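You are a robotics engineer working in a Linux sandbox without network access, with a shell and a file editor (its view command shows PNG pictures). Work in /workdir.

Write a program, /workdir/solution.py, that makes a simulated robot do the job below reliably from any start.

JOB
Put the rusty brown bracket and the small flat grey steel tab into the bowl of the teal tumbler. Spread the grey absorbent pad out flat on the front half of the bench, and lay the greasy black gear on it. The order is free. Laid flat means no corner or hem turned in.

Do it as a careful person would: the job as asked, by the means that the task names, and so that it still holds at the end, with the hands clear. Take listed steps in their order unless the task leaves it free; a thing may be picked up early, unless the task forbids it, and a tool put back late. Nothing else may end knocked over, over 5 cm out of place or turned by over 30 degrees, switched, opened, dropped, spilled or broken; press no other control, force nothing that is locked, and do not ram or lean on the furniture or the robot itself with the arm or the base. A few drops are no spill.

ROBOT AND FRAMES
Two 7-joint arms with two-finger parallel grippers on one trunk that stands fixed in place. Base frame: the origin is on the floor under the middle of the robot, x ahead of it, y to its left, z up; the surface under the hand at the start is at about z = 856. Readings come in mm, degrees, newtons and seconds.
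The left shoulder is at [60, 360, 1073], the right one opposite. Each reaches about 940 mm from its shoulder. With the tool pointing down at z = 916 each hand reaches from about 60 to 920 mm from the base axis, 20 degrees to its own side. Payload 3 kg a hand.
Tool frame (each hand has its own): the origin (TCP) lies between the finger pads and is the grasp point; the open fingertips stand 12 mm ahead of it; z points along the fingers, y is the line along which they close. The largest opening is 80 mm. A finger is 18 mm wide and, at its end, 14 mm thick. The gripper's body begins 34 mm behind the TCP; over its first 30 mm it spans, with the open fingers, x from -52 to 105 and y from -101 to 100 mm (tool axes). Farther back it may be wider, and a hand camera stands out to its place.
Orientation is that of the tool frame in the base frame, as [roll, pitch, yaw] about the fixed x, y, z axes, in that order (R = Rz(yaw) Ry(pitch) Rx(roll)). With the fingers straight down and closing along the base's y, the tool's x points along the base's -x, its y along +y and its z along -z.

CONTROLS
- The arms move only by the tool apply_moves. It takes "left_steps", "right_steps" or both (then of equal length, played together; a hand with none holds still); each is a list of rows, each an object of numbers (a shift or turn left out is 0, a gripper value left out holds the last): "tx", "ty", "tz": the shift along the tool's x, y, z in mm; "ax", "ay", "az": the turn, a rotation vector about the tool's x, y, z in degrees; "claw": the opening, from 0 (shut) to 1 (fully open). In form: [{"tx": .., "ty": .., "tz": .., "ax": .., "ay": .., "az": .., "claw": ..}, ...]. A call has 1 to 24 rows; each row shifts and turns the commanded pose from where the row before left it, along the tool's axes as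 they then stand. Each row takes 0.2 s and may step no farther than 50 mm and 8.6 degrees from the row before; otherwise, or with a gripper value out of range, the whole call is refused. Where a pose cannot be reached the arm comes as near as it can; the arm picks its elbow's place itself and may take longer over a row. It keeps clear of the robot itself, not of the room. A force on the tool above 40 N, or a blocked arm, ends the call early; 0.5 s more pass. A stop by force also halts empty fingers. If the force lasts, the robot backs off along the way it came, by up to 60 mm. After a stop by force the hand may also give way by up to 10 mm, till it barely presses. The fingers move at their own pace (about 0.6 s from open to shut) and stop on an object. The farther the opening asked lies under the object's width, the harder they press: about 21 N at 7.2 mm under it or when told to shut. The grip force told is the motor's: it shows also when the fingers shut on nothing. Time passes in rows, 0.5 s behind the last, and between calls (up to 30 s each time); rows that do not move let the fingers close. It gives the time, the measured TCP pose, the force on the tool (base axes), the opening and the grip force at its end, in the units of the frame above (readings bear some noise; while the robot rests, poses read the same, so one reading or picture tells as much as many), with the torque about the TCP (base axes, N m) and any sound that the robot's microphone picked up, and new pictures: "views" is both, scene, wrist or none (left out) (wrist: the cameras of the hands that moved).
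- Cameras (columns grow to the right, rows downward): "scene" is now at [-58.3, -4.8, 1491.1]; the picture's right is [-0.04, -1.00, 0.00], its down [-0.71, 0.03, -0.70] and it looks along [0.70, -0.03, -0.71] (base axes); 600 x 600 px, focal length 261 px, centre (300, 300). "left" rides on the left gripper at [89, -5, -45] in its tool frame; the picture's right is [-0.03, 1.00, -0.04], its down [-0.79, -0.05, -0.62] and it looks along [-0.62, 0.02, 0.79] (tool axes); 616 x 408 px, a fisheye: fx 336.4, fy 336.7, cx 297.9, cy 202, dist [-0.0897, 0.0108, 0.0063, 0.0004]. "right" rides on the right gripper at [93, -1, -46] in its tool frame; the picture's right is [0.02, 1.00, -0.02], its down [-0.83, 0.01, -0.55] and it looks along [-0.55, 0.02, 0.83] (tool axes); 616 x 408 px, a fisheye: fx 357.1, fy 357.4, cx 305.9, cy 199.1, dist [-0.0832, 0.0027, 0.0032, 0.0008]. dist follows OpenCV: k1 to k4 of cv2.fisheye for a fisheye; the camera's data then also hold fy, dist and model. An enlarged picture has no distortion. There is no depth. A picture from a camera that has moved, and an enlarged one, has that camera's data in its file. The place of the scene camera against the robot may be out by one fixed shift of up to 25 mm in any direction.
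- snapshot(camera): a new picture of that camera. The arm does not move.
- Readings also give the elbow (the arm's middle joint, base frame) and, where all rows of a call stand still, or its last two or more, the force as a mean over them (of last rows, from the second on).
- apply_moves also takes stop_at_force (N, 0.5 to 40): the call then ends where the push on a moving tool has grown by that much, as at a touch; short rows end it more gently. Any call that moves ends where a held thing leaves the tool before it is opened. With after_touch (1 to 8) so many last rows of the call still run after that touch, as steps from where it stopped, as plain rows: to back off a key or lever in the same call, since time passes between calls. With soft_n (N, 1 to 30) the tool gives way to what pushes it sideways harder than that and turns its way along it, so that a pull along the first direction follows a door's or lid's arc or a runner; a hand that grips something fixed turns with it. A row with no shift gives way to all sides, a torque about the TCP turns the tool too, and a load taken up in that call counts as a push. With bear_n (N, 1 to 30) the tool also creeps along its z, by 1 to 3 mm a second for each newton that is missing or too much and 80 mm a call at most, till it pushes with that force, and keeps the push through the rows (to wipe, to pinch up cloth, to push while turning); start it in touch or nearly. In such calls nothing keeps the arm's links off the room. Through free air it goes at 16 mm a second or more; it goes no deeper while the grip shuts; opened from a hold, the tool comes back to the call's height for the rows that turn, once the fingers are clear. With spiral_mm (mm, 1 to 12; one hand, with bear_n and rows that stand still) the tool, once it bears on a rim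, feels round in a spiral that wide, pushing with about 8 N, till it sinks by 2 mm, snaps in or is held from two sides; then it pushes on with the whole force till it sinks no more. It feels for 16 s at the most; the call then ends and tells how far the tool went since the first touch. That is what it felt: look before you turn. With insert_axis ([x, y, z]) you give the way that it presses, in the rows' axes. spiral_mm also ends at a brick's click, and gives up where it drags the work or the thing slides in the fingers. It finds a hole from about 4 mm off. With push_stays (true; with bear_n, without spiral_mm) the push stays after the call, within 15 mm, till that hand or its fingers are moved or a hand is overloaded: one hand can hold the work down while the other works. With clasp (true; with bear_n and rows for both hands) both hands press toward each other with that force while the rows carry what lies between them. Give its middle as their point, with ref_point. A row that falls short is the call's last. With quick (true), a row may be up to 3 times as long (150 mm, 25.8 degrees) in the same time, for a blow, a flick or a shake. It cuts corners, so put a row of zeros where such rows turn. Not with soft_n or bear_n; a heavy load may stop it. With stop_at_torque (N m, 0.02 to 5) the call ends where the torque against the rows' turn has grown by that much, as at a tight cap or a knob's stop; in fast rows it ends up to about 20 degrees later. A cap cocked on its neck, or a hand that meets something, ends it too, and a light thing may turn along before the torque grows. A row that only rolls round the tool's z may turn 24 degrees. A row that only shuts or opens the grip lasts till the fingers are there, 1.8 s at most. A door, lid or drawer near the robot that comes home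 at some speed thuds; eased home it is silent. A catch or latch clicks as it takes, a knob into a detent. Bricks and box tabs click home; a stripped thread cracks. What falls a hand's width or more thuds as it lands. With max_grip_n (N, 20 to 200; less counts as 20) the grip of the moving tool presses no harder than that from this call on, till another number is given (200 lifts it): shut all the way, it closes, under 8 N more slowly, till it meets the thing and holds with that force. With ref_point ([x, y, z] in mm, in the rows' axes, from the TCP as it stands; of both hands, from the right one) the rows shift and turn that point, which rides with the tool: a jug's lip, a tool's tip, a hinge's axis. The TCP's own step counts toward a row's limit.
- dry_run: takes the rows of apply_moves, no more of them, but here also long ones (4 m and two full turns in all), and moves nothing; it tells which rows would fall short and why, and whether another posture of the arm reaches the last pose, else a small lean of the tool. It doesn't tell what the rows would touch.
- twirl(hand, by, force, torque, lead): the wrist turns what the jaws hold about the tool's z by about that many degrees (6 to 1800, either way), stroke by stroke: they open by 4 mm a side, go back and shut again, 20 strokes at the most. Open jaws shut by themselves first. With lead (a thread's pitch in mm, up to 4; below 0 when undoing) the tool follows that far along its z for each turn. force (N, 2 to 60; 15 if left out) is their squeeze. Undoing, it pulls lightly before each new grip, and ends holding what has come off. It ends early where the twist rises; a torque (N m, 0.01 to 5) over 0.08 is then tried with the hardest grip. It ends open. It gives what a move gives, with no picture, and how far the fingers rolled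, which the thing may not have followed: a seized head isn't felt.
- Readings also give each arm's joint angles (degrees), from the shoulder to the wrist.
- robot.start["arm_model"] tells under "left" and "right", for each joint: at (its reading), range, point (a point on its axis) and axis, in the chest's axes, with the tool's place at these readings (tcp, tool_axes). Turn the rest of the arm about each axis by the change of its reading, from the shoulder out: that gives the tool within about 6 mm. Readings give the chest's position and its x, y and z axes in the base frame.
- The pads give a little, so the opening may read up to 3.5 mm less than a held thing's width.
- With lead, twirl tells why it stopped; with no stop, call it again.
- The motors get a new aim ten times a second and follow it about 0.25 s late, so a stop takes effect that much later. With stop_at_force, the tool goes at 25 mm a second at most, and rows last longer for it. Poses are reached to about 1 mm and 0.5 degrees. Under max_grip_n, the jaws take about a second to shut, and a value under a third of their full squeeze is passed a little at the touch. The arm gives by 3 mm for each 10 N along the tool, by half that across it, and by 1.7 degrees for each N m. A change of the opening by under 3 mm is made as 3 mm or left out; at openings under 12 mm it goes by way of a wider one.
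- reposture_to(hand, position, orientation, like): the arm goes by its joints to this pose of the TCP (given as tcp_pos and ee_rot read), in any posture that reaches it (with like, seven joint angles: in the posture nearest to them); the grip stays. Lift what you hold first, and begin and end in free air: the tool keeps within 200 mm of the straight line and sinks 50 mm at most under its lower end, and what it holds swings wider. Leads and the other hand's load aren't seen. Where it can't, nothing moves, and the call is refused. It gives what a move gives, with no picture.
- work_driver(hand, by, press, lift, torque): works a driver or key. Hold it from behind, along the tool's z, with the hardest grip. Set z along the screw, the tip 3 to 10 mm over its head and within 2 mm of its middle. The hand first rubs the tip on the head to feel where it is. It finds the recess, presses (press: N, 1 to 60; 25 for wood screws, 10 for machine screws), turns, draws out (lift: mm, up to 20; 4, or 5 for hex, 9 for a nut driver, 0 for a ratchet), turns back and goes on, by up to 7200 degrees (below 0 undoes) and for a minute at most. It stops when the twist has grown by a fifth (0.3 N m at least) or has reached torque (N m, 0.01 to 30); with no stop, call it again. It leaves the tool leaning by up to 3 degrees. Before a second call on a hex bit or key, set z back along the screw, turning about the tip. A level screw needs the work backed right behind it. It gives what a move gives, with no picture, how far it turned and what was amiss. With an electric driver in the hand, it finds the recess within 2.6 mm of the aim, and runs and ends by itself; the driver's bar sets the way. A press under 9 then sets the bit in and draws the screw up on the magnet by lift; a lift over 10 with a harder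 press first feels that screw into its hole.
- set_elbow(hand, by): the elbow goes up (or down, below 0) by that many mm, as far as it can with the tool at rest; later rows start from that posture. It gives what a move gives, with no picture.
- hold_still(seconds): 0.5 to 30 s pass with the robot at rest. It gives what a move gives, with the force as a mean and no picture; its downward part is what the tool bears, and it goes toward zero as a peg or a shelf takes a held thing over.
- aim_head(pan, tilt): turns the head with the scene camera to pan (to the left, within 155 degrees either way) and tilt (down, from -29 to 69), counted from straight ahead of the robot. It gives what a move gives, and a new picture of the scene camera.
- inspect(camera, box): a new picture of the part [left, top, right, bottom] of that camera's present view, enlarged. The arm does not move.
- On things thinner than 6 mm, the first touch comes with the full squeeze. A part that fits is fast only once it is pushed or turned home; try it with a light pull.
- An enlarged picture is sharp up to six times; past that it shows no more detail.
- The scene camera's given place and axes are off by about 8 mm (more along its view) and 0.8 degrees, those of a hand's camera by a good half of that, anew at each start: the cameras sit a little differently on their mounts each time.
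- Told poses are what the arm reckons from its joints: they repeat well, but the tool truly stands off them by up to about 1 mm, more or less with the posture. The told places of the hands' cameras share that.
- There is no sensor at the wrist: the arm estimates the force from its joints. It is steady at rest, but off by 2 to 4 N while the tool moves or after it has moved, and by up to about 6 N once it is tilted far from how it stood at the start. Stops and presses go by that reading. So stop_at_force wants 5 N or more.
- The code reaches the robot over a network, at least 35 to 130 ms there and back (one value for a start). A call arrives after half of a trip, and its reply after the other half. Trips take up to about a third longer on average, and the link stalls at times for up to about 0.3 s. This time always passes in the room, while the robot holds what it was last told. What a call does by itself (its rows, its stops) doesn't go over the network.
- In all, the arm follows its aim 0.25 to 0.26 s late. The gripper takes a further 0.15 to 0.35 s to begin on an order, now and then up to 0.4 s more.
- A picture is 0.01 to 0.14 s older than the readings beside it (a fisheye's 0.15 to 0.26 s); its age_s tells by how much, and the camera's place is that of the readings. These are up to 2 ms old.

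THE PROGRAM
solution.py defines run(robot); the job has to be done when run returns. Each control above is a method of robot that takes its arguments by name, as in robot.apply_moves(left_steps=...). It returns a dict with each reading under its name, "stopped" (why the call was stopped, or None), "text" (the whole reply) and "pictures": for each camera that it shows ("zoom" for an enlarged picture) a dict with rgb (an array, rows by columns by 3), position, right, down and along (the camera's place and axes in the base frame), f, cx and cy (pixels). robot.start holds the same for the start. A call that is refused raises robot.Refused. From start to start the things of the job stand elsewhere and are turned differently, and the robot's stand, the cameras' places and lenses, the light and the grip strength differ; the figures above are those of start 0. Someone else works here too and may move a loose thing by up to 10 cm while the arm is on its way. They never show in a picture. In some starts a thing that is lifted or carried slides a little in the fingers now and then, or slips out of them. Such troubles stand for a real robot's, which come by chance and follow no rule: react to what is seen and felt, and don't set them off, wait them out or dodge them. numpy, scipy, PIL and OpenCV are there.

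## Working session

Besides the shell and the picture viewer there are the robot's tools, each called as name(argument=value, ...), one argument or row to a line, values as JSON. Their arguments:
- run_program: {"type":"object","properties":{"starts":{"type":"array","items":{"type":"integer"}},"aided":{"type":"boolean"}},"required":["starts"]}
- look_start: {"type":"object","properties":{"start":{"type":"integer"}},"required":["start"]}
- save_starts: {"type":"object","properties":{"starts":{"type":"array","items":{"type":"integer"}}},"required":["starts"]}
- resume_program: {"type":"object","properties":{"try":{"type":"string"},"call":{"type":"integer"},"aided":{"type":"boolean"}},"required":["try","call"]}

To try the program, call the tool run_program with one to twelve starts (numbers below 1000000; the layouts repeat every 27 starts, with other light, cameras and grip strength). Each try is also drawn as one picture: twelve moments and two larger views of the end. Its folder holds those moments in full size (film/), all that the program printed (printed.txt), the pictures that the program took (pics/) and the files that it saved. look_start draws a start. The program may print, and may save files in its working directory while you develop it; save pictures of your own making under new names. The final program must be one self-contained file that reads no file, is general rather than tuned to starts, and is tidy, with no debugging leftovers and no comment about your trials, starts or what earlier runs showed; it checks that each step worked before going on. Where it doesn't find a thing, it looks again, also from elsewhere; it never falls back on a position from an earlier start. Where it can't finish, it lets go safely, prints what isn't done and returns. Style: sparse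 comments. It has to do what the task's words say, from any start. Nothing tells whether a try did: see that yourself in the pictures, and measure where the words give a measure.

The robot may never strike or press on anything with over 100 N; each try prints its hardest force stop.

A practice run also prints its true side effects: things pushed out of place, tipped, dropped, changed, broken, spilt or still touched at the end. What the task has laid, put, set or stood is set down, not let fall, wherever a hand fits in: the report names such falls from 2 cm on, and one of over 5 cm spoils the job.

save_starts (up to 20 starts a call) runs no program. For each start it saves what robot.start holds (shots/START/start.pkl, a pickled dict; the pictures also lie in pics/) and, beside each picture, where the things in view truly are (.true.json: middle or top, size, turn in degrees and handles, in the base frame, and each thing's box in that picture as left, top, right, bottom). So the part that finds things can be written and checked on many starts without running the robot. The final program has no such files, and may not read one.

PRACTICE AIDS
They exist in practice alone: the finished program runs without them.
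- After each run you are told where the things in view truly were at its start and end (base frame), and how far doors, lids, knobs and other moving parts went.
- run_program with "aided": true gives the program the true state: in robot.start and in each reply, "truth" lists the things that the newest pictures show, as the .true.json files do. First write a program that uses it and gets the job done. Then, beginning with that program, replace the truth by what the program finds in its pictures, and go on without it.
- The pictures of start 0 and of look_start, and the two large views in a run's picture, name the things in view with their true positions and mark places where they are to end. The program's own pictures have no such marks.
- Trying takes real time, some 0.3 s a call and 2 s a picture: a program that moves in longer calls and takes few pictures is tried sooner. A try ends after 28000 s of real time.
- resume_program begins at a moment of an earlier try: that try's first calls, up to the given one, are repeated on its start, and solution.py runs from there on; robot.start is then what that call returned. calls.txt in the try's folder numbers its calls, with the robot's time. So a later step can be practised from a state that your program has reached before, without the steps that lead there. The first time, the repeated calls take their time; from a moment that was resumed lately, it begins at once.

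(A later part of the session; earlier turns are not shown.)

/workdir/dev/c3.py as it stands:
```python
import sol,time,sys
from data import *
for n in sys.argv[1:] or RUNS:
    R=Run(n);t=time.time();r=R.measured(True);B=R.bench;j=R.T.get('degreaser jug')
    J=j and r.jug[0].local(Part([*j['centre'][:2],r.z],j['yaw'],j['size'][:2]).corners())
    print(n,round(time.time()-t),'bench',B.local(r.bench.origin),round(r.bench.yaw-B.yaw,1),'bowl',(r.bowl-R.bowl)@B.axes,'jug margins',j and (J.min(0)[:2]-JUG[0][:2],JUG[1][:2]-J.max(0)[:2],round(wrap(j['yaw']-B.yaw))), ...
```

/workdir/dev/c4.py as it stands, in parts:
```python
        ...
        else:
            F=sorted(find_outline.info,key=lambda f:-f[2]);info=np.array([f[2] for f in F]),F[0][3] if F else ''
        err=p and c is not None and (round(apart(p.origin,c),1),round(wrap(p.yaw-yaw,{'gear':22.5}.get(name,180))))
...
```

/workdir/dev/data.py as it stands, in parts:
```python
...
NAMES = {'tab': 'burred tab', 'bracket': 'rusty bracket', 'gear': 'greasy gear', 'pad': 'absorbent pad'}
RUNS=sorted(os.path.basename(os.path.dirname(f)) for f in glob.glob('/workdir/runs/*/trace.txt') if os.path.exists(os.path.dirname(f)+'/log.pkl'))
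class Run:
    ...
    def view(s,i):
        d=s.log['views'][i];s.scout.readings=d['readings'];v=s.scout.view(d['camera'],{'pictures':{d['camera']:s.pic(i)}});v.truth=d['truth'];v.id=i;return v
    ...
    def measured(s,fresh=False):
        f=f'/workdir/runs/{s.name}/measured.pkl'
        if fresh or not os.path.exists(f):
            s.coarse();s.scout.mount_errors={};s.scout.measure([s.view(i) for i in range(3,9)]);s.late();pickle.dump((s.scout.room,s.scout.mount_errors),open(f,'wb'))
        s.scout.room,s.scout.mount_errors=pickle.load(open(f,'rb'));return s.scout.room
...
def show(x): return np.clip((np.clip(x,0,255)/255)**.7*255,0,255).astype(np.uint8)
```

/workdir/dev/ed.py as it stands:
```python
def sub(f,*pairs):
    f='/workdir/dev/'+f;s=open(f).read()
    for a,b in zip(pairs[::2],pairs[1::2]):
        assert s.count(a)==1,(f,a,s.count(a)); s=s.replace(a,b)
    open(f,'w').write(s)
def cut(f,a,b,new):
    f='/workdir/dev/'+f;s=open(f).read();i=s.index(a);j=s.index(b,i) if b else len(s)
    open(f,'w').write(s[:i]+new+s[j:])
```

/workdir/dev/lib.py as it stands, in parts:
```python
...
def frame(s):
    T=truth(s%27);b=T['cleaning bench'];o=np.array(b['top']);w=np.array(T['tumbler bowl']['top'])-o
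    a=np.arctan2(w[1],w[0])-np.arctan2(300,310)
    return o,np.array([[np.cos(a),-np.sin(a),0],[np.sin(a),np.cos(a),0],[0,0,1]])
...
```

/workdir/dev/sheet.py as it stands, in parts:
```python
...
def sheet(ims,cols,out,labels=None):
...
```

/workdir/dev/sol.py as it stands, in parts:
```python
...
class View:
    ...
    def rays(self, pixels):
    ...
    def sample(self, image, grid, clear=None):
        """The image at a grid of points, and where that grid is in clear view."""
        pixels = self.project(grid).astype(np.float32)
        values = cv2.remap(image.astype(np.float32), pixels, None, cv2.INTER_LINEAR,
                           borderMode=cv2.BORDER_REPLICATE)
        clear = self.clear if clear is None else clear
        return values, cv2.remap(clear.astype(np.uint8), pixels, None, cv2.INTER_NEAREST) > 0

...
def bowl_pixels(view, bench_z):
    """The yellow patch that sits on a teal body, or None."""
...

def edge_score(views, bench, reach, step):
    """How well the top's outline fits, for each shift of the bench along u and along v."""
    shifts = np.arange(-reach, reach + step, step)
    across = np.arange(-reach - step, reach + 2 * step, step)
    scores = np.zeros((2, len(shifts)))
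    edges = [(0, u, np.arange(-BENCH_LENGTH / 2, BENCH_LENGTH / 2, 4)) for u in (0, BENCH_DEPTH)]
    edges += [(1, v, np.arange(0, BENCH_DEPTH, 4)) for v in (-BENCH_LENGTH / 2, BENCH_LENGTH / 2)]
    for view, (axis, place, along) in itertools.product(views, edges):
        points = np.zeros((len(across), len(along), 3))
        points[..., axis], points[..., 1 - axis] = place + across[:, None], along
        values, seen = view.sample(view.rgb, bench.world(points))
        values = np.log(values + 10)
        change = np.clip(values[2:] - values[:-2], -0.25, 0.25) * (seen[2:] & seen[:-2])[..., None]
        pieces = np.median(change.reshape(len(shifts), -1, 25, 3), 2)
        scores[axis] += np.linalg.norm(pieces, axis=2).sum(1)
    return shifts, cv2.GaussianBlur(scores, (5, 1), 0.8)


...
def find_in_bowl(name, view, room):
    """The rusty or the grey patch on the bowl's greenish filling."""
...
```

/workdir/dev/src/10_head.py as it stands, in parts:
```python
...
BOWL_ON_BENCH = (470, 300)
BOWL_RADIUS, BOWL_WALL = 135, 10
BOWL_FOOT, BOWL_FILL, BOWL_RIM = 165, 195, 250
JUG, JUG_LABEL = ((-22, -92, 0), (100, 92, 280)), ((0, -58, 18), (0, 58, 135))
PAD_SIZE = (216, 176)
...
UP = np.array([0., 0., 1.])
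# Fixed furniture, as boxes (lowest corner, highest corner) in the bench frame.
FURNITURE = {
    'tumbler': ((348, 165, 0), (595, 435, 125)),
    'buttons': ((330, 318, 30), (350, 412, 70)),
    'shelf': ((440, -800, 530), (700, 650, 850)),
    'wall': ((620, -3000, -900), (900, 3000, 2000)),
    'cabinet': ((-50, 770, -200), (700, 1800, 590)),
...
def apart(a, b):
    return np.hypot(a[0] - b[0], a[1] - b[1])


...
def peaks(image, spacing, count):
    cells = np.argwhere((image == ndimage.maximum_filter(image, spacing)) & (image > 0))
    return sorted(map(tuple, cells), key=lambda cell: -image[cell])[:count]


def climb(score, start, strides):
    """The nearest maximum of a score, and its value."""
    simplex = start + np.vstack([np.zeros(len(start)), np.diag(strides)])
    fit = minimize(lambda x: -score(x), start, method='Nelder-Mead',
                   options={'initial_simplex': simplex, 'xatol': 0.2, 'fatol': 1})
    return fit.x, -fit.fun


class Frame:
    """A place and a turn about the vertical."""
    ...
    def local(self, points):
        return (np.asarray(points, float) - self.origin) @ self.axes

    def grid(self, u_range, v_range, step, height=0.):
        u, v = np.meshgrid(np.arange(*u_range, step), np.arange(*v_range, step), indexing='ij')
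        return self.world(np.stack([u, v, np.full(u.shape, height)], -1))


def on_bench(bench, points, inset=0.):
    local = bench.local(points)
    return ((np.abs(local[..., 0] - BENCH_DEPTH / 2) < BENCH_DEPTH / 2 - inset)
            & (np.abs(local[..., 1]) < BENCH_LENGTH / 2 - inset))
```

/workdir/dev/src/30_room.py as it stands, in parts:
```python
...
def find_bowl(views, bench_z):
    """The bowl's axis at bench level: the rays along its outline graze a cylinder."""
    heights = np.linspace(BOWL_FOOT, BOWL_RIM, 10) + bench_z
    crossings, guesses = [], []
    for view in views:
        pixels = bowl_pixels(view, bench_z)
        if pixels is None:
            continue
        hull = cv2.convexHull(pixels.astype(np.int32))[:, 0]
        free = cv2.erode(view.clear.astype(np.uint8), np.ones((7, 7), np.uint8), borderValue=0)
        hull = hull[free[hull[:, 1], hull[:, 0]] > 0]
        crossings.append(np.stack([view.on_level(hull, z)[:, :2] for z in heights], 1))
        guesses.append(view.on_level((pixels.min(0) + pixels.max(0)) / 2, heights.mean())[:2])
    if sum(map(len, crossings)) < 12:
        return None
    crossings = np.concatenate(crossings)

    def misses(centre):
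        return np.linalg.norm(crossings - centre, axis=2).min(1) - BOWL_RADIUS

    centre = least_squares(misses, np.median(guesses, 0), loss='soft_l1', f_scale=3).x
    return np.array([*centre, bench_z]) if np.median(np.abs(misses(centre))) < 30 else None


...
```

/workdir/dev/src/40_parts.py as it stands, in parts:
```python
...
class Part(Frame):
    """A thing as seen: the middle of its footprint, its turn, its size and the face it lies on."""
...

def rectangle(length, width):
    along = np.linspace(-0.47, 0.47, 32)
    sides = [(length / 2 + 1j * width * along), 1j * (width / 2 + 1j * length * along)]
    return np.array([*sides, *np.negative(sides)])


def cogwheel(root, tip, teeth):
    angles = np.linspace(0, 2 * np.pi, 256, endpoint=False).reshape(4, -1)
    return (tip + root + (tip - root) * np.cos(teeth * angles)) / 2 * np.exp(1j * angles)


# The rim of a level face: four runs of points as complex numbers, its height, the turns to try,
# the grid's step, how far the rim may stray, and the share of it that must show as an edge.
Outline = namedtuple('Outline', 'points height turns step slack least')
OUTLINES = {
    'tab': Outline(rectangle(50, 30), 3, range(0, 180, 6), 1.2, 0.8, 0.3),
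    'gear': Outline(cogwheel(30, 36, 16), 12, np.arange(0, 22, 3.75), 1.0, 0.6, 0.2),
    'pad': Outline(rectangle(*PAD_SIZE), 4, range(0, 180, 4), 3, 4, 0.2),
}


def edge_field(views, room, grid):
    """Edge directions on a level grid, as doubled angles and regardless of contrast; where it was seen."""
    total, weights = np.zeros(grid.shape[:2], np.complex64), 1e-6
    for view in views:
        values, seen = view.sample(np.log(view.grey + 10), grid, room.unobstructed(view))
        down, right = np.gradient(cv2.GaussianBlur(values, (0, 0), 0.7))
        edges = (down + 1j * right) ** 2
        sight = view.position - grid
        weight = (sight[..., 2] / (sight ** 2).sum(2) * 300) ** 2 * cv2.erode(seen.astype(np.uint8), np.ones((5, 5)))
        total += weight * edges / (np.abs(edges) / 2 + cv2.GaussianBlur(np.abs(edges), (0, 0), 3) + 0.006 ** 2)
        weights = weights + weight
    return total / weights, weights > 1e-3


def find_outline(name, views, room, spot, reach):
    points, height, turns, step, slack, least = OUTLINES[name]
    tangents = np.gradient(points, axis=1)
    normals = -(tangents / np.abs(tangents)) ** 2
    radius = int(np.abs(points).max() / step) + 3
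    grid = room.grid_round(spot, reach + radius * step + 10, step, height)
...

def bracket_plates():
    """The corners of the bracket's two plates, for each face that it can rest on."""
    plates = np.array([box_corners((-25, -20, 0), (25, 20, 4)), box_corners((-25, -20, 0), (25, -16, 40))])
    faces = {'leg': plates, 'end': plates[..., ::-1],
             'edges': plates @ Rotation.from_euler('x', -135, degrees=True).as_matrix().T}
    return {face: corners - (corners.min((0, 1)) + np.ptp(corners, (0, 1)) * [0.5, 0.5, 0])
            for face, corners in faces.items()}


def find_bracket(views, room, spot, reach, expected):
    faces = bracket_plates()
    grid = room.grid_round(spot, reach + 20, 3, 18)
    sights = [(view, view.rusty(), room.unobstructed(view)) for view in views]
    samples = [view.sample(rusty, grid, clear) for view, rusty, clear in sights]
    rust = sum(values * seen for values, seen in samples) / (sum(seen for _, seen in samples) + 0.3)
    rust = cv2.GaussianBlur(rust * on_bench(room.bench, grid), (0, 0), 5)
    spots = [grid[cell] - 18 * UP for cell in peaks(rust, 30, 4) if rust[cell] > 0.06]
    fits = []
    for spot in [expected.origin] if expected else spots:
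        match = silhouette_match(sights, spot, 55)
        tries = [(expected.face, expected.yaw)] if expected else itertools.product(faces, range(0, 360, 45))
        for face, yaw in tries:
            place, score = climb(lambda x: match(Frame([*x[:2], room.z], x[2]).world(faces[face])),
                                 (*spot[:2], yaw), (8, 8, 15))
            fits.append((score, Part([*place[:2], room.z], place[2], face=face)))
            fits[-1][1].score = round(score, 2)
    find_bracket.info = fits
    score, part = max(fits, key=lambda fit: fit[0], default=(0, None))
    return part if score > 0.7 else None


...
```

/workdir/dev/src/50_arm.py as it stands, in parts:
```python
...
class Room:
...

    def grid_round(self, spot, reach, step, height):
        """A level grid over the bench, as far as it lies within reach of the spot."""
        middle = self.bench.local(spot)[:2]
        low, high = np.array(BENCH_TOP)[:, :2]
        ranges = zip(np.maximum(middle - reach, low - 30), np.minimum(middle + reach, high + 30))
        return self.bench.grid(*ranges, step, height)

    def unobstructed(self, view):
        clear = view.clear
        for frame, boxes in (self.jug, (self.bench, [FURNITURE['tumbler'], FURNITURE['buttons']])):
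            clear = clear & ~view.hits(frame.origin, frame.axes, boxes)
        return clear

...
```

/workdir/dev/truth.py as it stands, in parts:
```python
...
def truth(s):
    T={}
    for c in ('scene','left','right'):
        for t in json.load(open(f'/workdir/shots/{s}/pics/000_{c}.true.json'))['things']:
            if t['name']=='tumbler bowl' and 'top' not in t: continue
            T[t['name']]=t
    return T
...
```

View /workdir/runs/010_start0/film.png

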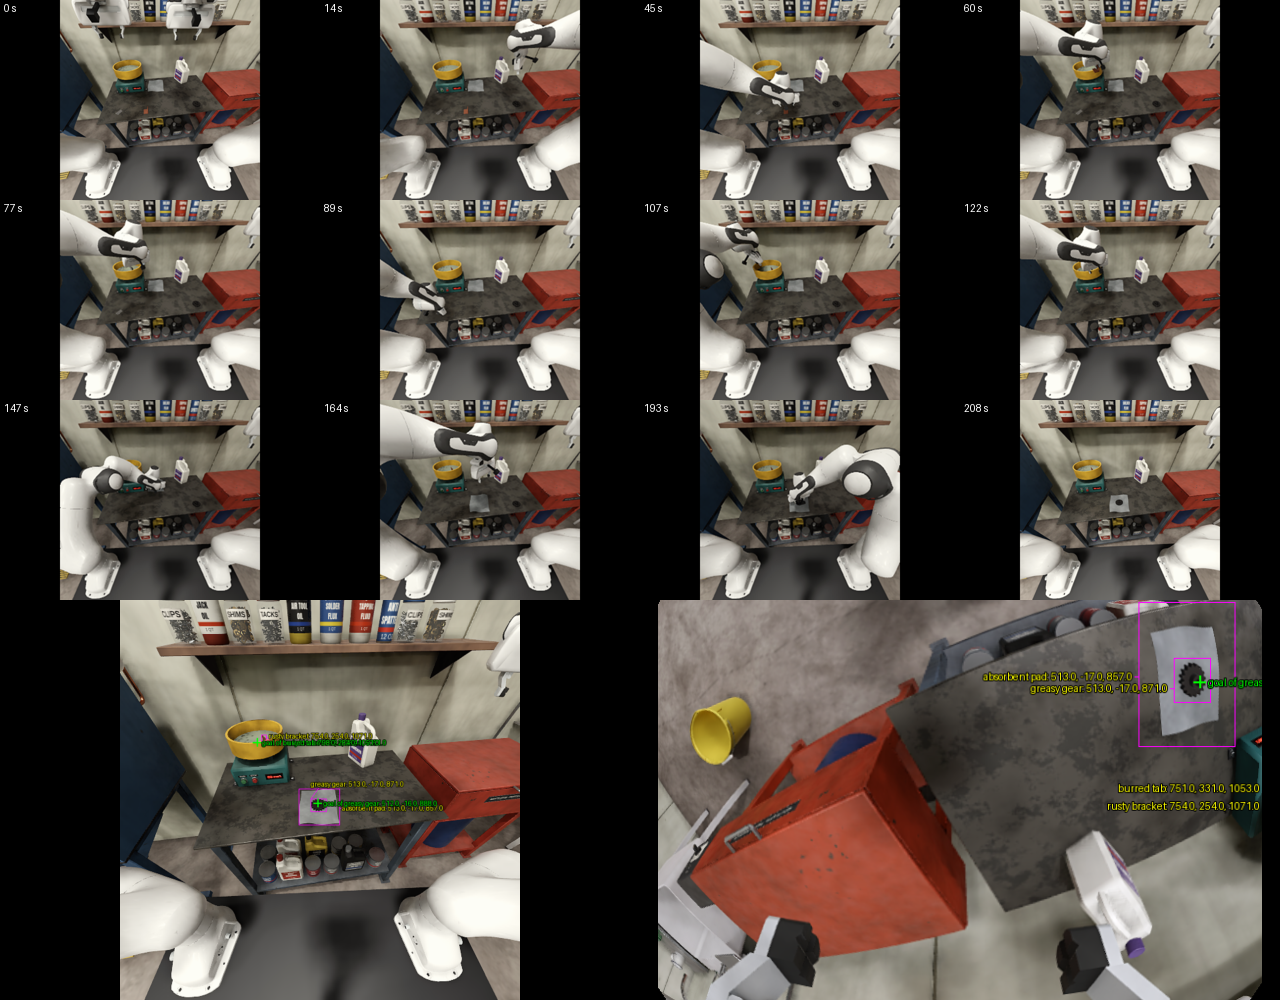

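```bash
cd /workdir/dev && export PYTHONDONTWRITEBYTECODE=1 && timeout 300 python c3.py; cat > /tmp/q.py <<'E'
import sys;sys.path.insert(0,'/workdir/dev')
from data import *
A=[]
for n in RUNS:
    R=Run(n);r=R.measured();D=[]
    for i in range(1,9):
        v=R.view(i);px=bowl_pixels(v,r.z)
        if px is None or not R.scout.mount_errors[v.camera].any() or i<3: continue
        hull = cv2.convexHull(px.astype(np.int32))[:, 0]
        free = cv2.erode(v.clear.astype(np.uint8), np.ones((7, 7), np.uint8), borderValue=0)
        hull = hull[free[hull[:, 1], hull[:, 0]] > 0]
        D.append((np.tile(R.bench.local(v.position)+UP*(R.bench.origin[2]-r.z),(len(hull),1)),v.rays(hull)@R.bench.axes))
    A.append((np.concatenate([a for a,b in D]),np.concatenate([b for a,b in D])))
def f(x,P,Q,c=(470,300)):
    z=np.linspace(x[1],x[2],30);X=P[:,None]+Q[:,None]*((z-P[:,2:])/Q[:,2:])[...,None]
    return np.linalg.norm(X[...,:2]-c,axis=2).min(1)-x[0]
P,Q=[np.concatenate(a) for a in zip(*A)]
r=least_squares(f,[135,160,250],loss='cauchy',f_scale=3,args=(P,Q));print(r.x,np.median(abs(r.fun)))
for n,(P,Q) in zip(RUNS,A):
    print(n,len(P),least_squares(lambda c:f(r.x,P,Q,c),[470,300],loss='cauchy',f_scale=3).x-[470,300],least_squares(lambda c:f(r.x+[0,c[2],c[2]],P,Q,c[:2]),[470,300,0],loss='cauchy',f_scale=3).x-[470,300,0],least_squares(f,[135,160,250],loss='cauchy',f_scale=3,args=(P,Q)).x)
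E
python /tmp/q.py
```

```text
008_start23 7 bench [-0.8  0.3 -1.2] -0.4 bowl [-0.5 -1.2 -1.2] jug margins (array([10. ,  1.8]), array([11.8, 24.8]), -136) 0.81
008_start3 7 bench [-1.9  2.  -1.4] -0.2 bowl [ 5.7  1.2 -1.4] jug margins (array([ 4.9, 17.3]), array([16.2,  7. ]), -84) 0.89
008_start7 14 bench [-0.5 -3.2 -0.3] 0.3 bowl [ 1.2  1.2 -0.3] jug margins (array([ 4.7, 16.4]), array([18.3, 10.4]), -83) 0.87
010_start0 8 bench [-0.9 -2.5  0.4] 0.3 bowl [2.2 0.1 0.4] jug margins (array([15.2, 11.9]), array([ 0.6, 10.1]), -160) 0.76
010_start13 8 bench [-0.6  1.5 -0.3] -0.4 bowl [-7.  -4.2 -0.3] jug margins (array([6.4, 5.4]), array([17.3, 22.4]), -122) 0.84
010_start19 6 bench [1.1 0.2 0.1] 0.1 bowl [2.4 0.3 0.1] jug margins (array([0.9, 3.3]), array([ 0.9, 17.1]), -82) 0.83
010_start8 16 bench [ 0.5 -0.5 -0.4] -0.2 bowl [ 1.5 -4.  -0.4] jug margins (array([10.2,  5.3]), array([12.7, 22.3]), -137) 0.84
[133.4 167.8 249.3] 1.4674718984481103
008_start23 72 [-0.8 -1.5] [ 1.3 -1.7 -0.8] [133.6 167.9 248.8]
008_start3 72 [ 1.3 -0.4] [-0.6 -0.2  0.8] [133.9 168.6 250. ]
008_start7 80 [-1.8  0.1] [ 4.  -0.1 -3.4] [133.5 166.9 246.1]
010_start0 80 [1.2 0.2] [-0.   0.   0.4] [133.3 168.3 249.8]
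010_start13 63 [-1.6 -0.6] [ 1.2 -0.4 -0.8] [132.8 167.3 248.7]
010_start19 80 [-0.5  0.4] [-0.3  0.4 -0.1] [132.8 167.1 249.3]
010_start8 66 [ 2.  -1.9] [ 1.7 -1.9  0.1] [132.7 157.4 249.9]
```

```bash
cd /workdir/dev && export PYTHONDONTWRITEBYTECODE=1 && cat > /tmp/e.py <<'E'
import sys;sys.path.insert(0,'/workdir/dev')
from ed import *
sub('src/10_head.py',"165, 195, 250","168, 195, 250","BOWL_RADIUS, BOWL_WALL = 135, 10","BOWL_RADIUS, BOWL_WALL = 134, 9",
"""    'buttons':""","""    'feet': ((348, 135, 0), (595, 465, 22)),
    'buttons':""")
sub('src/30_room.py',"np.linspace(BOWL_FOOT, BOWL_RIM, 10) + bench_z","np.arange(BOWL_FOOT, BOWL_RIM, 3) + bench_z","loss='soft_l1'","loss='cauchy'")
sub('src/50_arm.py',"(self.bench, [FURNITURE['tumbler'], FURNITURE['buttons']])","(self.bench, [FURNITURE[name] for name in ('tumbler', 'feet', 'buttons')])")
E
python /tmp/e.py; ./build.sh; timeout 200 python c3.py | cut -c1-80; cat t6.py; cat > g1.py <<'E'
import sys,sol
from data import *
np.set_printoptions(precision=2)
ims=[]
for n in ('010_start0','010_start19'):
    R=Run(n);r=R.measured()
    for i in ([16,18] if n[-1]=='0' else [22,8]):
        v=R.view(i);im=show(v.sample(v.rgb,R.bench.grid((600,300),(200,80),-.5,8))[0]);im[::40]=im[:,::40]=(0,255,0);ims.append(im)
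lib.sheet(ims,4,'a.png')
E
python g1.py
```

```text
008_start23 6 bench [-0.3  0.3 -1.2] -0.4 bowl [-0.1 -1.2 -1.2] jug margins (arr
008_start3 6 bench [-1.   1.2 -1.4] -0.2 bowl [ 2.6  0.4 -1.4] jug margins (arra
008_start7 12 bench [-0.6 -4.6 -0.3] 0.3 bowl [-0.9 -0.2 -0.3] jug margins (arra
010_start0 6 bench [-0.5 -1.6  0.4] 0.3 bowl [2.6 0.9 0.4] jug margins (array([1
010_start13 6 bench [-1.   0.8 -0.2] -0.4 bowl [-1.4 -1.  -0.2] jug margins (arr
010_start19 7 bench [ 1.1 -1.6  0. ] 0.1 bowl [0.4 0.5 0. ] jug margins (array([
010_start8 10 bench [ 0.9 -0.5 -0.3] -0.2 bowl [ 1.8 -1.9 -0.3] jug margins (arr
import lib,os,time
from sol import *
np.set_printoptions(precision=1,suppress=True,linewidth=200)
S=sorted(int(s) for s in os.listdir('/workdir/shots'));E=[]
for s in S:
    d=lib.start(s);o,R=lib.frame(s);T=Frame(o+R@[-160,0,0],bearing(R[:,0]));t=time.time()
    V=[View(p,colour_cast(p['rgb']),c) for c,p in d['pictures'].items()]
    for v in V[1:]: v.hide_gripper(np.array(d[v.hand+'_tcp_pos']),Rotation.from_euler('xyz',d[v.hand+'_ee_rot'],degrees=True).as_matrix(),80)
    bs=[find_bowl([v],860) for v in V];b=find_bowl(V,860)
    B=find_bench(V,b,np.arange(-70,71,2),48,4)
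    e=[*(T.local(b)[:2]-[470,300]),*T.local(B.world([300,0,0]))[:2]-[300,0],B.yaw-T.yaw];E.append(e)
    if s<12 or np.abs(e).max()>18 or abs(e[4])>2: print(s,[None if x is None else (T.local(x)[:2]-[470,300]).round().tolist() for x in bs],np.array(e),round(time.time()-t,1))
print(np.mean(E,0),np.std(E,0),np.abs(E).max(0))
```

View /workdir/dev/a.png

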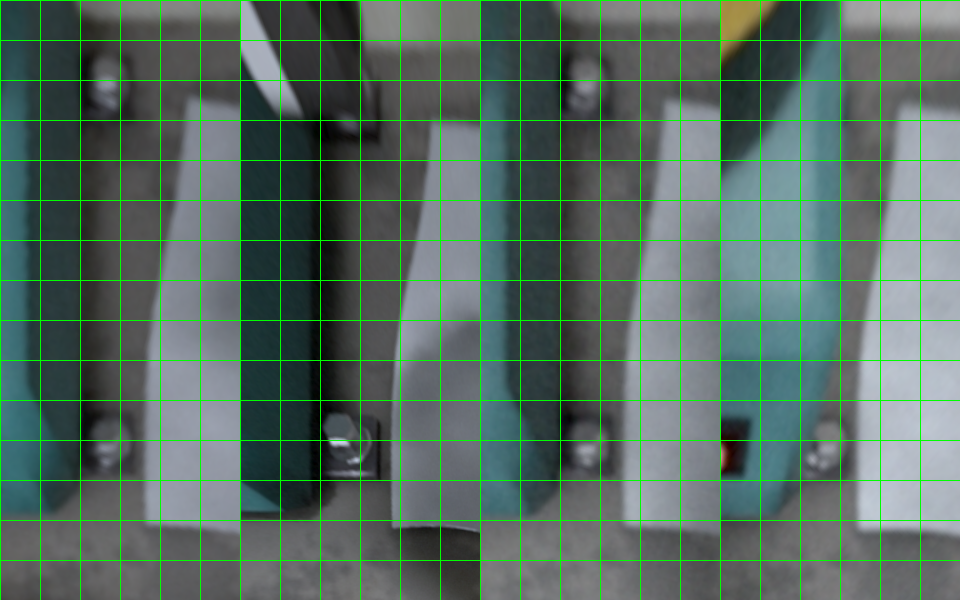

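```bash
cd /workdir/dev && export PYTHONDONTWRITEBYTECODE=1 && cat > /tmp/e.py <<'E'
import sys;sys.path.insert(0,'/workdir/dev')
from ed import *
cut('src/10_head.py',"FURNITURE = {","    'shelf'","""TUMBLER = {
    'body': ((348, 163, 0), (595, 437, 125)),
    'front feet': ((360, 133, 0), (392, 467, 22)),
    'back feet': ((540, 133, 0), (576, 467, 22)),
    'buttons': ((330, 318, 30), (350, 412, 70)),
}
FURNITURE = {
    **TUMBLER,
""")
sub('src/50_arm.py',"[FURNITURE[name] for name in ('tumbler', 'feet', 'buttons')]","TUMBLER.values()")
cut('src/40_parts.py',"def rectangle","def bracket_plates",'''def rectangle(length, width):
    along = np.linspace(-0.47, 0.47, 32)
    sides = [length / 2 + 1j * width * along, 1j * width / 2 - length * along]
    return np.array([*sides, *np.negative(sides)])


def wheel(radius, tooth=0, teeth=0):
    angles = np.linspace(0, 2 * np.pi, 8 * radius, endpoint=False).reshape(4, -1)
    return (radius + tooth / 2 * np.cos(teeth * angles)) * np.exp(1j * angles)


# A thing's level rims by their heights, each as four runs of points (complex numbers); the turns
# to try, the grid's step, how far a rim may stray, and the least score that counts as a find.
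Outline = namedtuple('Outline', 'rims turns step slack least')
OUTLINES = {
    'tab': Outline([(3, rectangle(50, 30))], range(0, 180, 6), 1.2, 0.8, 0.4),
    'gear': Outline([(12, wheel(33, 6, 16)), (28, wheel(16)), (28, wheel(8))], np.arange(0, 22, 3.75), 1, 0.6, 0.2),
    'pad': Outline([(4, rectangle(*PAD_SIZE))], range(0, 180, 4), 3, 4, 0.25),
}
FLOOR, BLUR, POWER, WIDE = 0.006, 0.7, 2, 3


class Edges:
    """The edges that some views show on one level, as doubled angles and regardless of contrast."""

    def __init__(self, views, room, grid, slack):
        self.frame, self.step = Frame(grid[0, 0], room.bench.yaw), apart(grid[0, 0], grid[0, 1])
        total, weights = np.zeros(grid.shape[:2], np.complex64), 1e-6
        for view in views:
            values, seen = view.sample(np.log(view.grey + 10), grid, room.unobstructed(view))
            down, right = np.gradient(cv2.GaussianBlur(values, (0, 0), BLUR))
            edges = (down + 1j * right) ** 2
            edges /= np.abs(edges) / 2 + cv2.GaussianBlur(np.abs(edges), (0, 0), WIDE) + FLOOR ** 2
            sight = view.position - grid
            weight = (300 * sight[..., 2] / (sight ** 2).sum(2)) ** POWER * ndimage.minimum_filter(seen, 5)
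            total += weight * edges
            weights = weights + weight
        self.field, self.seen = ndimage.gaussian_filter(total / weights, slack / self.step), weights > 1e-3

    def _turned(self, rim, yaw):
        rim = rim * np.exp(1j * np.radians(yaw - self.frame.yaw)) / self.step
        tangents = np.gradient(rim, axis=1)
        return np.array([rim.real, rim.imag]), -(tangents / np.abs(tangents)) ** 2

    def scan(self, rim, yaw):
        """The rim's total support with its middle at each cell."""
        cells, normals = self._turned(rim, yaw)
        radius = int(np.abs(cells).max()) + 1
        kernel = np.zeros((2 * radius + 1,) * 2, complex)
        np.add.at(kernel, tuple(np.rint(cells).astype(int) + radius), normals)
        return sum(cv2.filter2D(np.float32(part(self.field)), -1, part(kernel), borderType=cv2.BORDER_CONSTANT)
                   for part in (np.real, np.imag))

    def support(self, rim, x, y, yaw):
        """For each point of the rim, how much of an edge runs along it and whether it is in view."""
        cells, normals = self._turned(rim, yaw)
        cells += self.frame.local([x, y, 0])[:2, None, None] / self.step
        return np.array([(ndimage.map_coordinates(self.field, cells, order=1) * normals.conj()).real,
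                         ndimage.map_coordinates(self.seen, cells, order=0)])


def find_outline(name, views, room, spot, reach):
    rims, turns, step, slack, least = OUTLINES[name]
    radius = np.abs(rims[0][1]).max()
    grid = room.grid_round(spot, reach + radius + 15, step)
    levels = {height: Edges(views, room, grid + height * UP, slack) for height in dict(rims)}

    def score(place):
        support, seen = np.concatenate([levels[height].support(rim, *place) for height, rim in rims], 2)
        runs = support.mean(1) / np.maximum(seen.mean(1), 0.5)
        return (runs.mean() + runs.min()) / 2

    scans = np.array([sum(levels[height].scan(rim, yaw) for height, rim in rims) for yaw in turns])
    within = (np.linalg.norm((grid - spot)[..., :2], axis=2) < reach + 5) & on_bench(room.bench, grid)
    fits = [climb(score, (*grid[cell][:2], turns[scans[:, cell[0], cell[1]].argmax()]), (step, step, 2))
            for cell in peaks(scans.max(0) * within, int(radius / step), 4)]
    find_outline.info = fits
    place, best = max(fits, key=lambda fit: fit[1], default=(None, 0))
    part = Part([*place[:2], room.z], place[2], PAD_SIZE) if best > least else None
    if part: part.score = round(best, 2)
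    return part


''')
sub('src/40_parts.py',"room.grid_round(spot, reach + 20, 3, 18)","room.grid_round(spot, reach + 20, 3) + 18 * UP")
sub('src/50_arm.py',"reach, step, height):","reach, step):","*ranges, step, height)","*ranges, step)")
sub('c4.py',"F=sorted(find_outline.info,key=lambda f:-f[2]);info=np.array([f[2] for f in F]),F[0][3] if F else ''","info=[-np.sort([-f[1] for f in find_outline.info])]")
E
python /tmp/e.py; ./build.sh; cat > g2.py <<'E'
"""true / false scores of the outline finder over many view groups"""
import sys,sol,time
from data import *
cv2.setNumThreads(1);np.set_printoptions(precision=2)
def cases(name,runs=None,most=4):
    C=[]
    for n in runs or RUNS:
        R=Run(n);r=R.measured();cache={};done=[];neg=0
        for N in R.notes:
            if N['spot'][2]>r.z+100: continue
            key=np.r_[len(N['views']),R.log['views'][N['views'][0]]['picture']['position'],N['name']==name]
            if any(np.linalg.norm((key-k)*[99,1,1,1,99])<15 for k in done): continue
            if N['name']!=name:
                neg+=1
                if neg>most+3 or len(N['views'])==6 or len(N['views'])==1: continue
            done.append(key)
            V=[cache.get(i) or cache.setdefault(i,R.view(i)) for i in N['views']];t=None
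            for v in V: t=v.truth.get(NAMES[name],t)
            c=t and np.array(t['centre']);reach=N['reach'] if N['name']==name else max(N['reach'],180)
            should=t is not None and c[2]<r.z+100 and apart(c,N['spot'])<reach and N['name']==name
            C.append((n,N['views'],V,r,N['spot'],reach,c,should))
    return C
def test(name,C,label=''):
    T=[];F=[];t0=time.time()
    for n,I,V,r,spot,reach,c,should in C:
        sol.find_outline(name,V,r,spot,reach);I=f'{n[1:3]}_{n[9:]}:{I[0]}/{len(I)}';fits=sol.find_outline.info;tol=12 if name=='pad' else 5
        if should: T.append(max([(round(s,2),I,round(apart(p,c),1)) for p,s in fits if apart(p,c)<tol],default=(0,I,0)))
        F.append(max([(round(s,2),I,r.bench.local([*p[:2],0])[:2].round().tolist()) for p,s in fits if c is None or apart(p,c)>tol],default=(0,I,0)))
    T.sort();F.sort(reverse=True);f=lambda L:' '.join(f'{a:.2f}({b} {c})' for a,b,c in L)
    print(label,len(T),len(F),f'{time.time()-t0:.0f}s med {np.median([t[0] for t in T]):.2f} {np.median([t[0] for t in F]):.2f} maxerr {max(t[2] for t in T)}\n   T',f(T[:6]),'\n   F',f(F[:5]),flush=True)
E
cat > /tmp/a.py <<'E'
import sys;sys.path.insert(0,'/workdir/dev')
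from g2 import *
C=cases('gear',most=2);O=OUTLINES['gear'];t=wheel(33,6,16)
for l,rims in dict(teeth=[(12,t)],hub=O.rims,bore=[(12,t),(28,wheel(8)),(28,wheel(8))],all=[*O.rims,(12,wheel(16))],t10=[(10,t),*O.rims[1:]],base=[*O.rims,(0,t)]).items():
    OUTLINES['gear']=O._replace(rims=rims);test('gear',C,l)
E
cat > /tmp/b.py <<'E'
import sys;sys.path.insert(0,'/workdir/dev')
from g2 import *
C=cases('tab',most=2);O=OUTLINES['tab'];test('tab',C)
for k,x in (('FLOOR',.012),('FLOOR',.003),('BLUR',.3),('WIDE',6)):
    old=getattr(sol,k);setattr(sol,k,x);test('tab',C,f'{k} {x}');setattr(sol,k,old)
OUTLINES['tab']=O._replace(slack=.3);test('tab',C,'slack .3')
test('pad',cases('pad'),'pad')
E
export OMP_NUM_THREADS=1 OPENBLAS_NUM_THREADS=1; (timeout 560 python /tmp/a.py > /tmp/o1 2>&1 & timeout 560 python /tmp/b.py > /tmp/o2 2>&1; wait); cat /tmp/o1 /tmp/o2; free -g
```

```text
teeth 19 29 26s med 0.38 0.11 maxerr 3.3
   T 0.16(08_7:3/6 2.0) 0.23(10_19:22/2 3.3) 0.25(10_8:3/6 1.5) 0.28(08_23:3/6 0.8) 0.29(08_3:36/2 1.2) 0.30(08_3:41/1 2.9) 
   F 0.18(10_13:24/2 [118.0, -116.0]) 0.16(10_19:22/2 [115.0, -113.0]) 0.14(10_0:16/2 [146.0, -162.0]) 0.14(08_3:30/2 [94.0, -15.0]) 0.14(08_23:15/2 [186.0, 214.0])
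hub 19 29 52s med 0.43 0.12 maxerr 1.9
   T 0.27(08_7:3/6 1.7) 0.27(10_19:22/2 1.4) 0.30(10_8:3/6 0.5) 0.39(08_3:36/2 1.2) 0.40(08_3:3/6 0.8) 0.40(10_19:3/6 0.6) 
   F 0.16(10_19:22/2 [46.0, -12.0]) 0.16(10_0:16/2 [283.0, 296.0]) 0.16(08_7:18/2 [274.0, 296.0]) 0.15(10_13:24/2 [426.0, 23.0]) 0.15(08_23:15/2 [279.0, 296.0])
bore 19 29 56s med 0.43 0.16 maxerr 2.1
   T 0.29(10_8:3/6 1.3) 0.30(08_7:3/6 1.5) 0.37(08_3:36/2 1.4) 0.39(10_19:22/2 1.3) 0.40(08_3:32/1 1.7) 0.40(08_3:41/1 2.1) 
   F 0.23(08_7:3/6 [506.0, 485.0]) 0.21(08_3:30/2 [70.0, 225.0]) 0.20(10_19:22/2 [75.0, 234.0]) 0.20(08_23:15/2 [74.0, 232.0]) 0.19(10_13:24/2 [76.0, 231.0])
all 19 29 57s med 0.40 0.13 maxerr 2.0
   T 0.28(08_7:3/6 1.9) 0.28(10_19:22/2 1.5) 0.29(10_8:3/6 0.5) 0.33(08_3:36/2 1.3) 0.39(10_0:21/1 1.4) 0.39(10_0:22/2 0.4) 
   F 0.18(10_19:22/2 [40.0, -15.0]) 0.17(10_13:24/2 [424.0, 21.0]) 0.17(10_0:16/2 [287.0, 299.0]) 0.15(08_3:30/2 [46.0, 187.0]) 0.15(08_23:24/2 [26.0, 9.0])
t10 19 29 53s med 0.38 0.12 maxerr 2.9
   T 0.22(08_7:3/6 1.8) 0.25(10_8:3/6 1.4) 0.26(10_19:22/2 2.3) 0.29(10_0:21/1 1.9) 0.30(08_3:3/6 1.1) 0.32(08_3:32/1 2.4) 
   F 0.17(10_0:16/2 [283.0, 297.0]) 0.15(10_19:22/2 [46.0, -12.0]) 0.15(10_13:11/2 [60.0, 310.0]) 0.15(10_0:3/6 [54.0, 513.0]) 0.15(08_7:18/2 [275.0, 297.0])
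base 19 29 55s med 0.36 0.09 maxerr 2.0
   T 0.20(08_7:3/6 2.0) 0.25(10_8:3/6 0.6) 0.26(08_3:41/1 1.8) 0.29(10_0:21/1 1.2) 0.29(10_19:22/2 1.4) 0.30(08_3:32/1 1.9) 
   F 0.11(10_13:24/2 [425.0, 24.0]) 0.11(10_0:16/2 [283.0, 297.0]) 0.10(10_0:22/2 [86.0, -121.0]) 0.10(08_7:18/2 [274.0, 294.0]) 0.10(08_3:42/2 [229.0, -82.0])
 19 36 45s med 0.73 0.26 maxerr 2.8
   T 0.52(10_19:3/6 0.6) 0.57(08_7:16/1 0.8) 0.61(10_13:3/6 1.8) 0.63(10_0:3/6 0.7) 0.66(08_3:3/6 2.8) 0.67(08_23:3/6 0.6) 
   F 0.57(10_8:3/6 [27.0, 323.0]) 0.51(10_19:10/2 [194.0, 330.0]) 0.41(08_7:3/6 [276.0, 225.0]) 0.38(10_0:3/6 [72.0, 166.0]) 0.37(10_13:21/3 [148.0, -131.0])
FLOOR 0.012 19 36 48s med 0.72 0.24 maxerr 2.8
   T 0.51(10_19:3/6 0.6) 0.57(08_7:16/1 0.8) 0.60(10_13:3/6 1.8) 0.62(10_0:3/6 0.7) 0.65(08_23:3/6 0.6) 0.65(08_3:3/6 2.8) 
   F 0.56(10_8:3/6 [27.0, 323.0]) 0.48(10_19:10/2 [194.0, 330.0]) 0.40(08_7:3/6 [276.0, 225.0]) 0.37(10_0:3/6 [72.0, 166.0]) 0.33(10_19:3/6 [228.0, 364.0])
FLOOR 0.003 19 36 47s med 0.73 0.27 maxerr 2.8
   T 0.52(10_19:3/6 0.6) 0.57(08_7:16/1 0.8) 0.61(10_13:3/6 1.8) 0.63(10_0:3/6 0.7) 0.66(08_3:3/6 2.8) 0.67(08_23:3/6 0.6) 
   F 0.57(10_8:3/6 [27.0, 323.0]) 0.52(10_19:10/2 [194.0, 330.0]) 0.41(08_7:3/6 [276.0, 225.0]) 0.39(10_13:21/3 [147.0, -131.0]) 0.38(10_0:3/6 [72.0, 166.0])
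BLUR 0.3 19 36 43s med 0.68 0.25 maxerr 2.8
   T 0.48(08_7:16/1 0.8) 0.50(10_19:3/6 1.3) 0.55(08_3:24/1 1.6) 0.58(10_13:3/6 1.7) 0.61(10_0:3/6 0.7) 0.63(08_23:11/2 0.7) 
   F 0.57(10_8:3/6 [27.0, 323.0]) 0.49(10_19:10/2 [194.0, 330.0]) 0.38(10_0:3/6 [72.0, 166.0]) 0.38(08_7:3/6 [276.0, 225.0]) 0.36(10_13:21/3 [147.0, -131.0])
WIDE 6 19 36 45s med 0.88 0.28 maxerr 2.8
   T 0.64(10_19:3/6 0.2) 0.70(08_7:16/1 0.8) 0.74(10_13:3/6 1.8) 0.77(08_23:3/6 0.7) 0.78(10_0:3/6 0.6) 0.80(08_3:3/6 2.8) 
   F 0.60(10_8:3/6 [27.0, 323.0]) 0.54(10_19:10/2 [194.0, 330.0]) 0.50(08_7:3/6 [276.0, 225.0]) 0.42(10_0:3/6 [72.0, 165.0]) 0.41(10_13:21/3 [148.0, -131.0])
slack .3 19 36 44s med 0.82 0.28 maxerr 2.7
   T 0.54(10_19:3/6 1.1) 0.61(08_7:16/1 0.7) 0.67(10_13:3/6 1.9) 0.68(10_0:3/6 0.6) 0.72(08_3:3/6 2.7) 0.75(08_23:3/6 0.4) 
   F 0.57(10_8:3/6 [29.0, 324.0]) 0.55(10_19:10/2 [194.0, 330.0]) 0.42(08_7:3/6 [276.0, 225.0]) 0.41(10_0:3/6 [72.0, 166.0]) 0.38(10_13:21/3 [148.0, -131.0])
pad 25 37 12s med 0.55 0.17 maxerr 6.5
   T 0.00(08_3:38/1 0) 0.12(08_23:17/1 2.2) 0.38(08_23:18/2 2.2) 0.43(08_23:24/2 2.7) 0.43(08_7:20/1 6.5) 0.43(10_0:18/1 4.9) 
   F 0.44(08_3:38/1 [484.0, 29.0]) 0.24(08_3:10/2 [210.0, 460.0]) 0.23(10_19:3/6 [108.0, -455.0]) 0.23(08_3:3/6 [111.0, -458.0]) 0.20(10_13:3/6 [113.0, -455.0])
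               total        used        free      shared  buff/cache   available
Mem:               3           0           3           0           0           3
Swap:              0           0           0
```

```bash
cd /workdir/dev && export PYTHONDONTWRITEBYTECODE=1 && cat > /tmp/a.py <<'E'
import sys;sys.path.insert(0,'/workdir/dev')
from g2 import *
for n,I,V,r,spot,reach,c,should in cases('pad',most=-3):
    if not should or len(I)!=2: continue
    p=find_outline('pad',V,r,spot,reach);E=Edges(V,r,r.grid_round(p.origin,170,3)+4*UP,4)
    x,s=climb(lambda x:E.support(rectangle(*x[3:]),*x[:3])[0].mean(),(*p.origin[:2],p.yaw,*PAD_SIZE),(3,3,1,-6,-6))
    S=E.support(rectangle(*x[3:]),*x[:3])[0]
    print(n,I,r.bench.local(p.origin)[0].round(),x[3:],(S[:,-3:].mean(1)+np.roll(S,-1,0)[:,:3].mean(1))/2)
ims=[]
for n in RUNS:
    R=Run(n);r=R.measured()
    for i in sorted({i for _,i in R.log.get('bowl',[])}|{N['views'][0] for N in R.notes if N['spot'][2]>r.z+100}):
        v=R.view(i);t=v.truth.get('burred tab')
        if not t: continue
        p=find_in_bowl('tab',v,r);grid,seen,g,patch=find_in_bowl.info
        if seen.sum()<1500: continue
        a=show(v.sample(v.rgb,grid)[0]);a[~seen]//=3;b=np.dstack([np.clip(128+(g-np.median(g[seen]))*1000,0,255)*seen]*3).astype(np.uint8);b[patch&seen]=(255,0,0)
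        ims.append(cv2.resize(np.vstack([a,b]),None,fx=2,fy=2))
lib.sheet(ims,8,'/workdir/dev/a.png')
E
timeout 400 python /tmp/a.py
```

```text
008_start23 [15, 16] 436.0 [218.13 177.02] [0.6  0.05 0.55 0.39]
008_start23 [18, 19] 153.0 [222.57 175.72] [0.28 0.56 0.33 0.29]
008_start23 [24, 25] 151.0 [219.98 177.35] [0.28 0.62 0.33 0.39]
008_start3 [30, 31] 438.0 [218.72 178.15] [0.49 0.4  0.62 0.53]
008_start3 [39, 40] 155.0 [221.52 175.03] [0.54 0.31 0.36 0.57]
008_start3 [42, 43] 155.0 [219.21 176.56] [0.6  0.4  0.36 0.63]
008_start7 [18, 19] 436.0 [215.96 176.2 ] [0.57 0.4  0.65 0.53]
010_start0 [16, 17] 439.0 [219.27 177.77] [0.57 0.47 0.58 0.62]
010_start0 [19, 20] 155.0 [220.26 175.34] [0.53 0.5  0.36 0.61]
010_start0 [22, 23] 156.0 [217.95 176.37] [0.59 0.36 0.39 0.64]
010_start13 [24, 25] 437.0 [218.36 177.24] [0.6  0.62 0.55 0.41]
010_start19 [22, 23] 437.0 [219.52 177.73] [0.61 0.63 0.59 0.41]
010_start8 [22, 23] 437.0 [217.27 177.16] [0.55 0.47 0.64 0.56]
```

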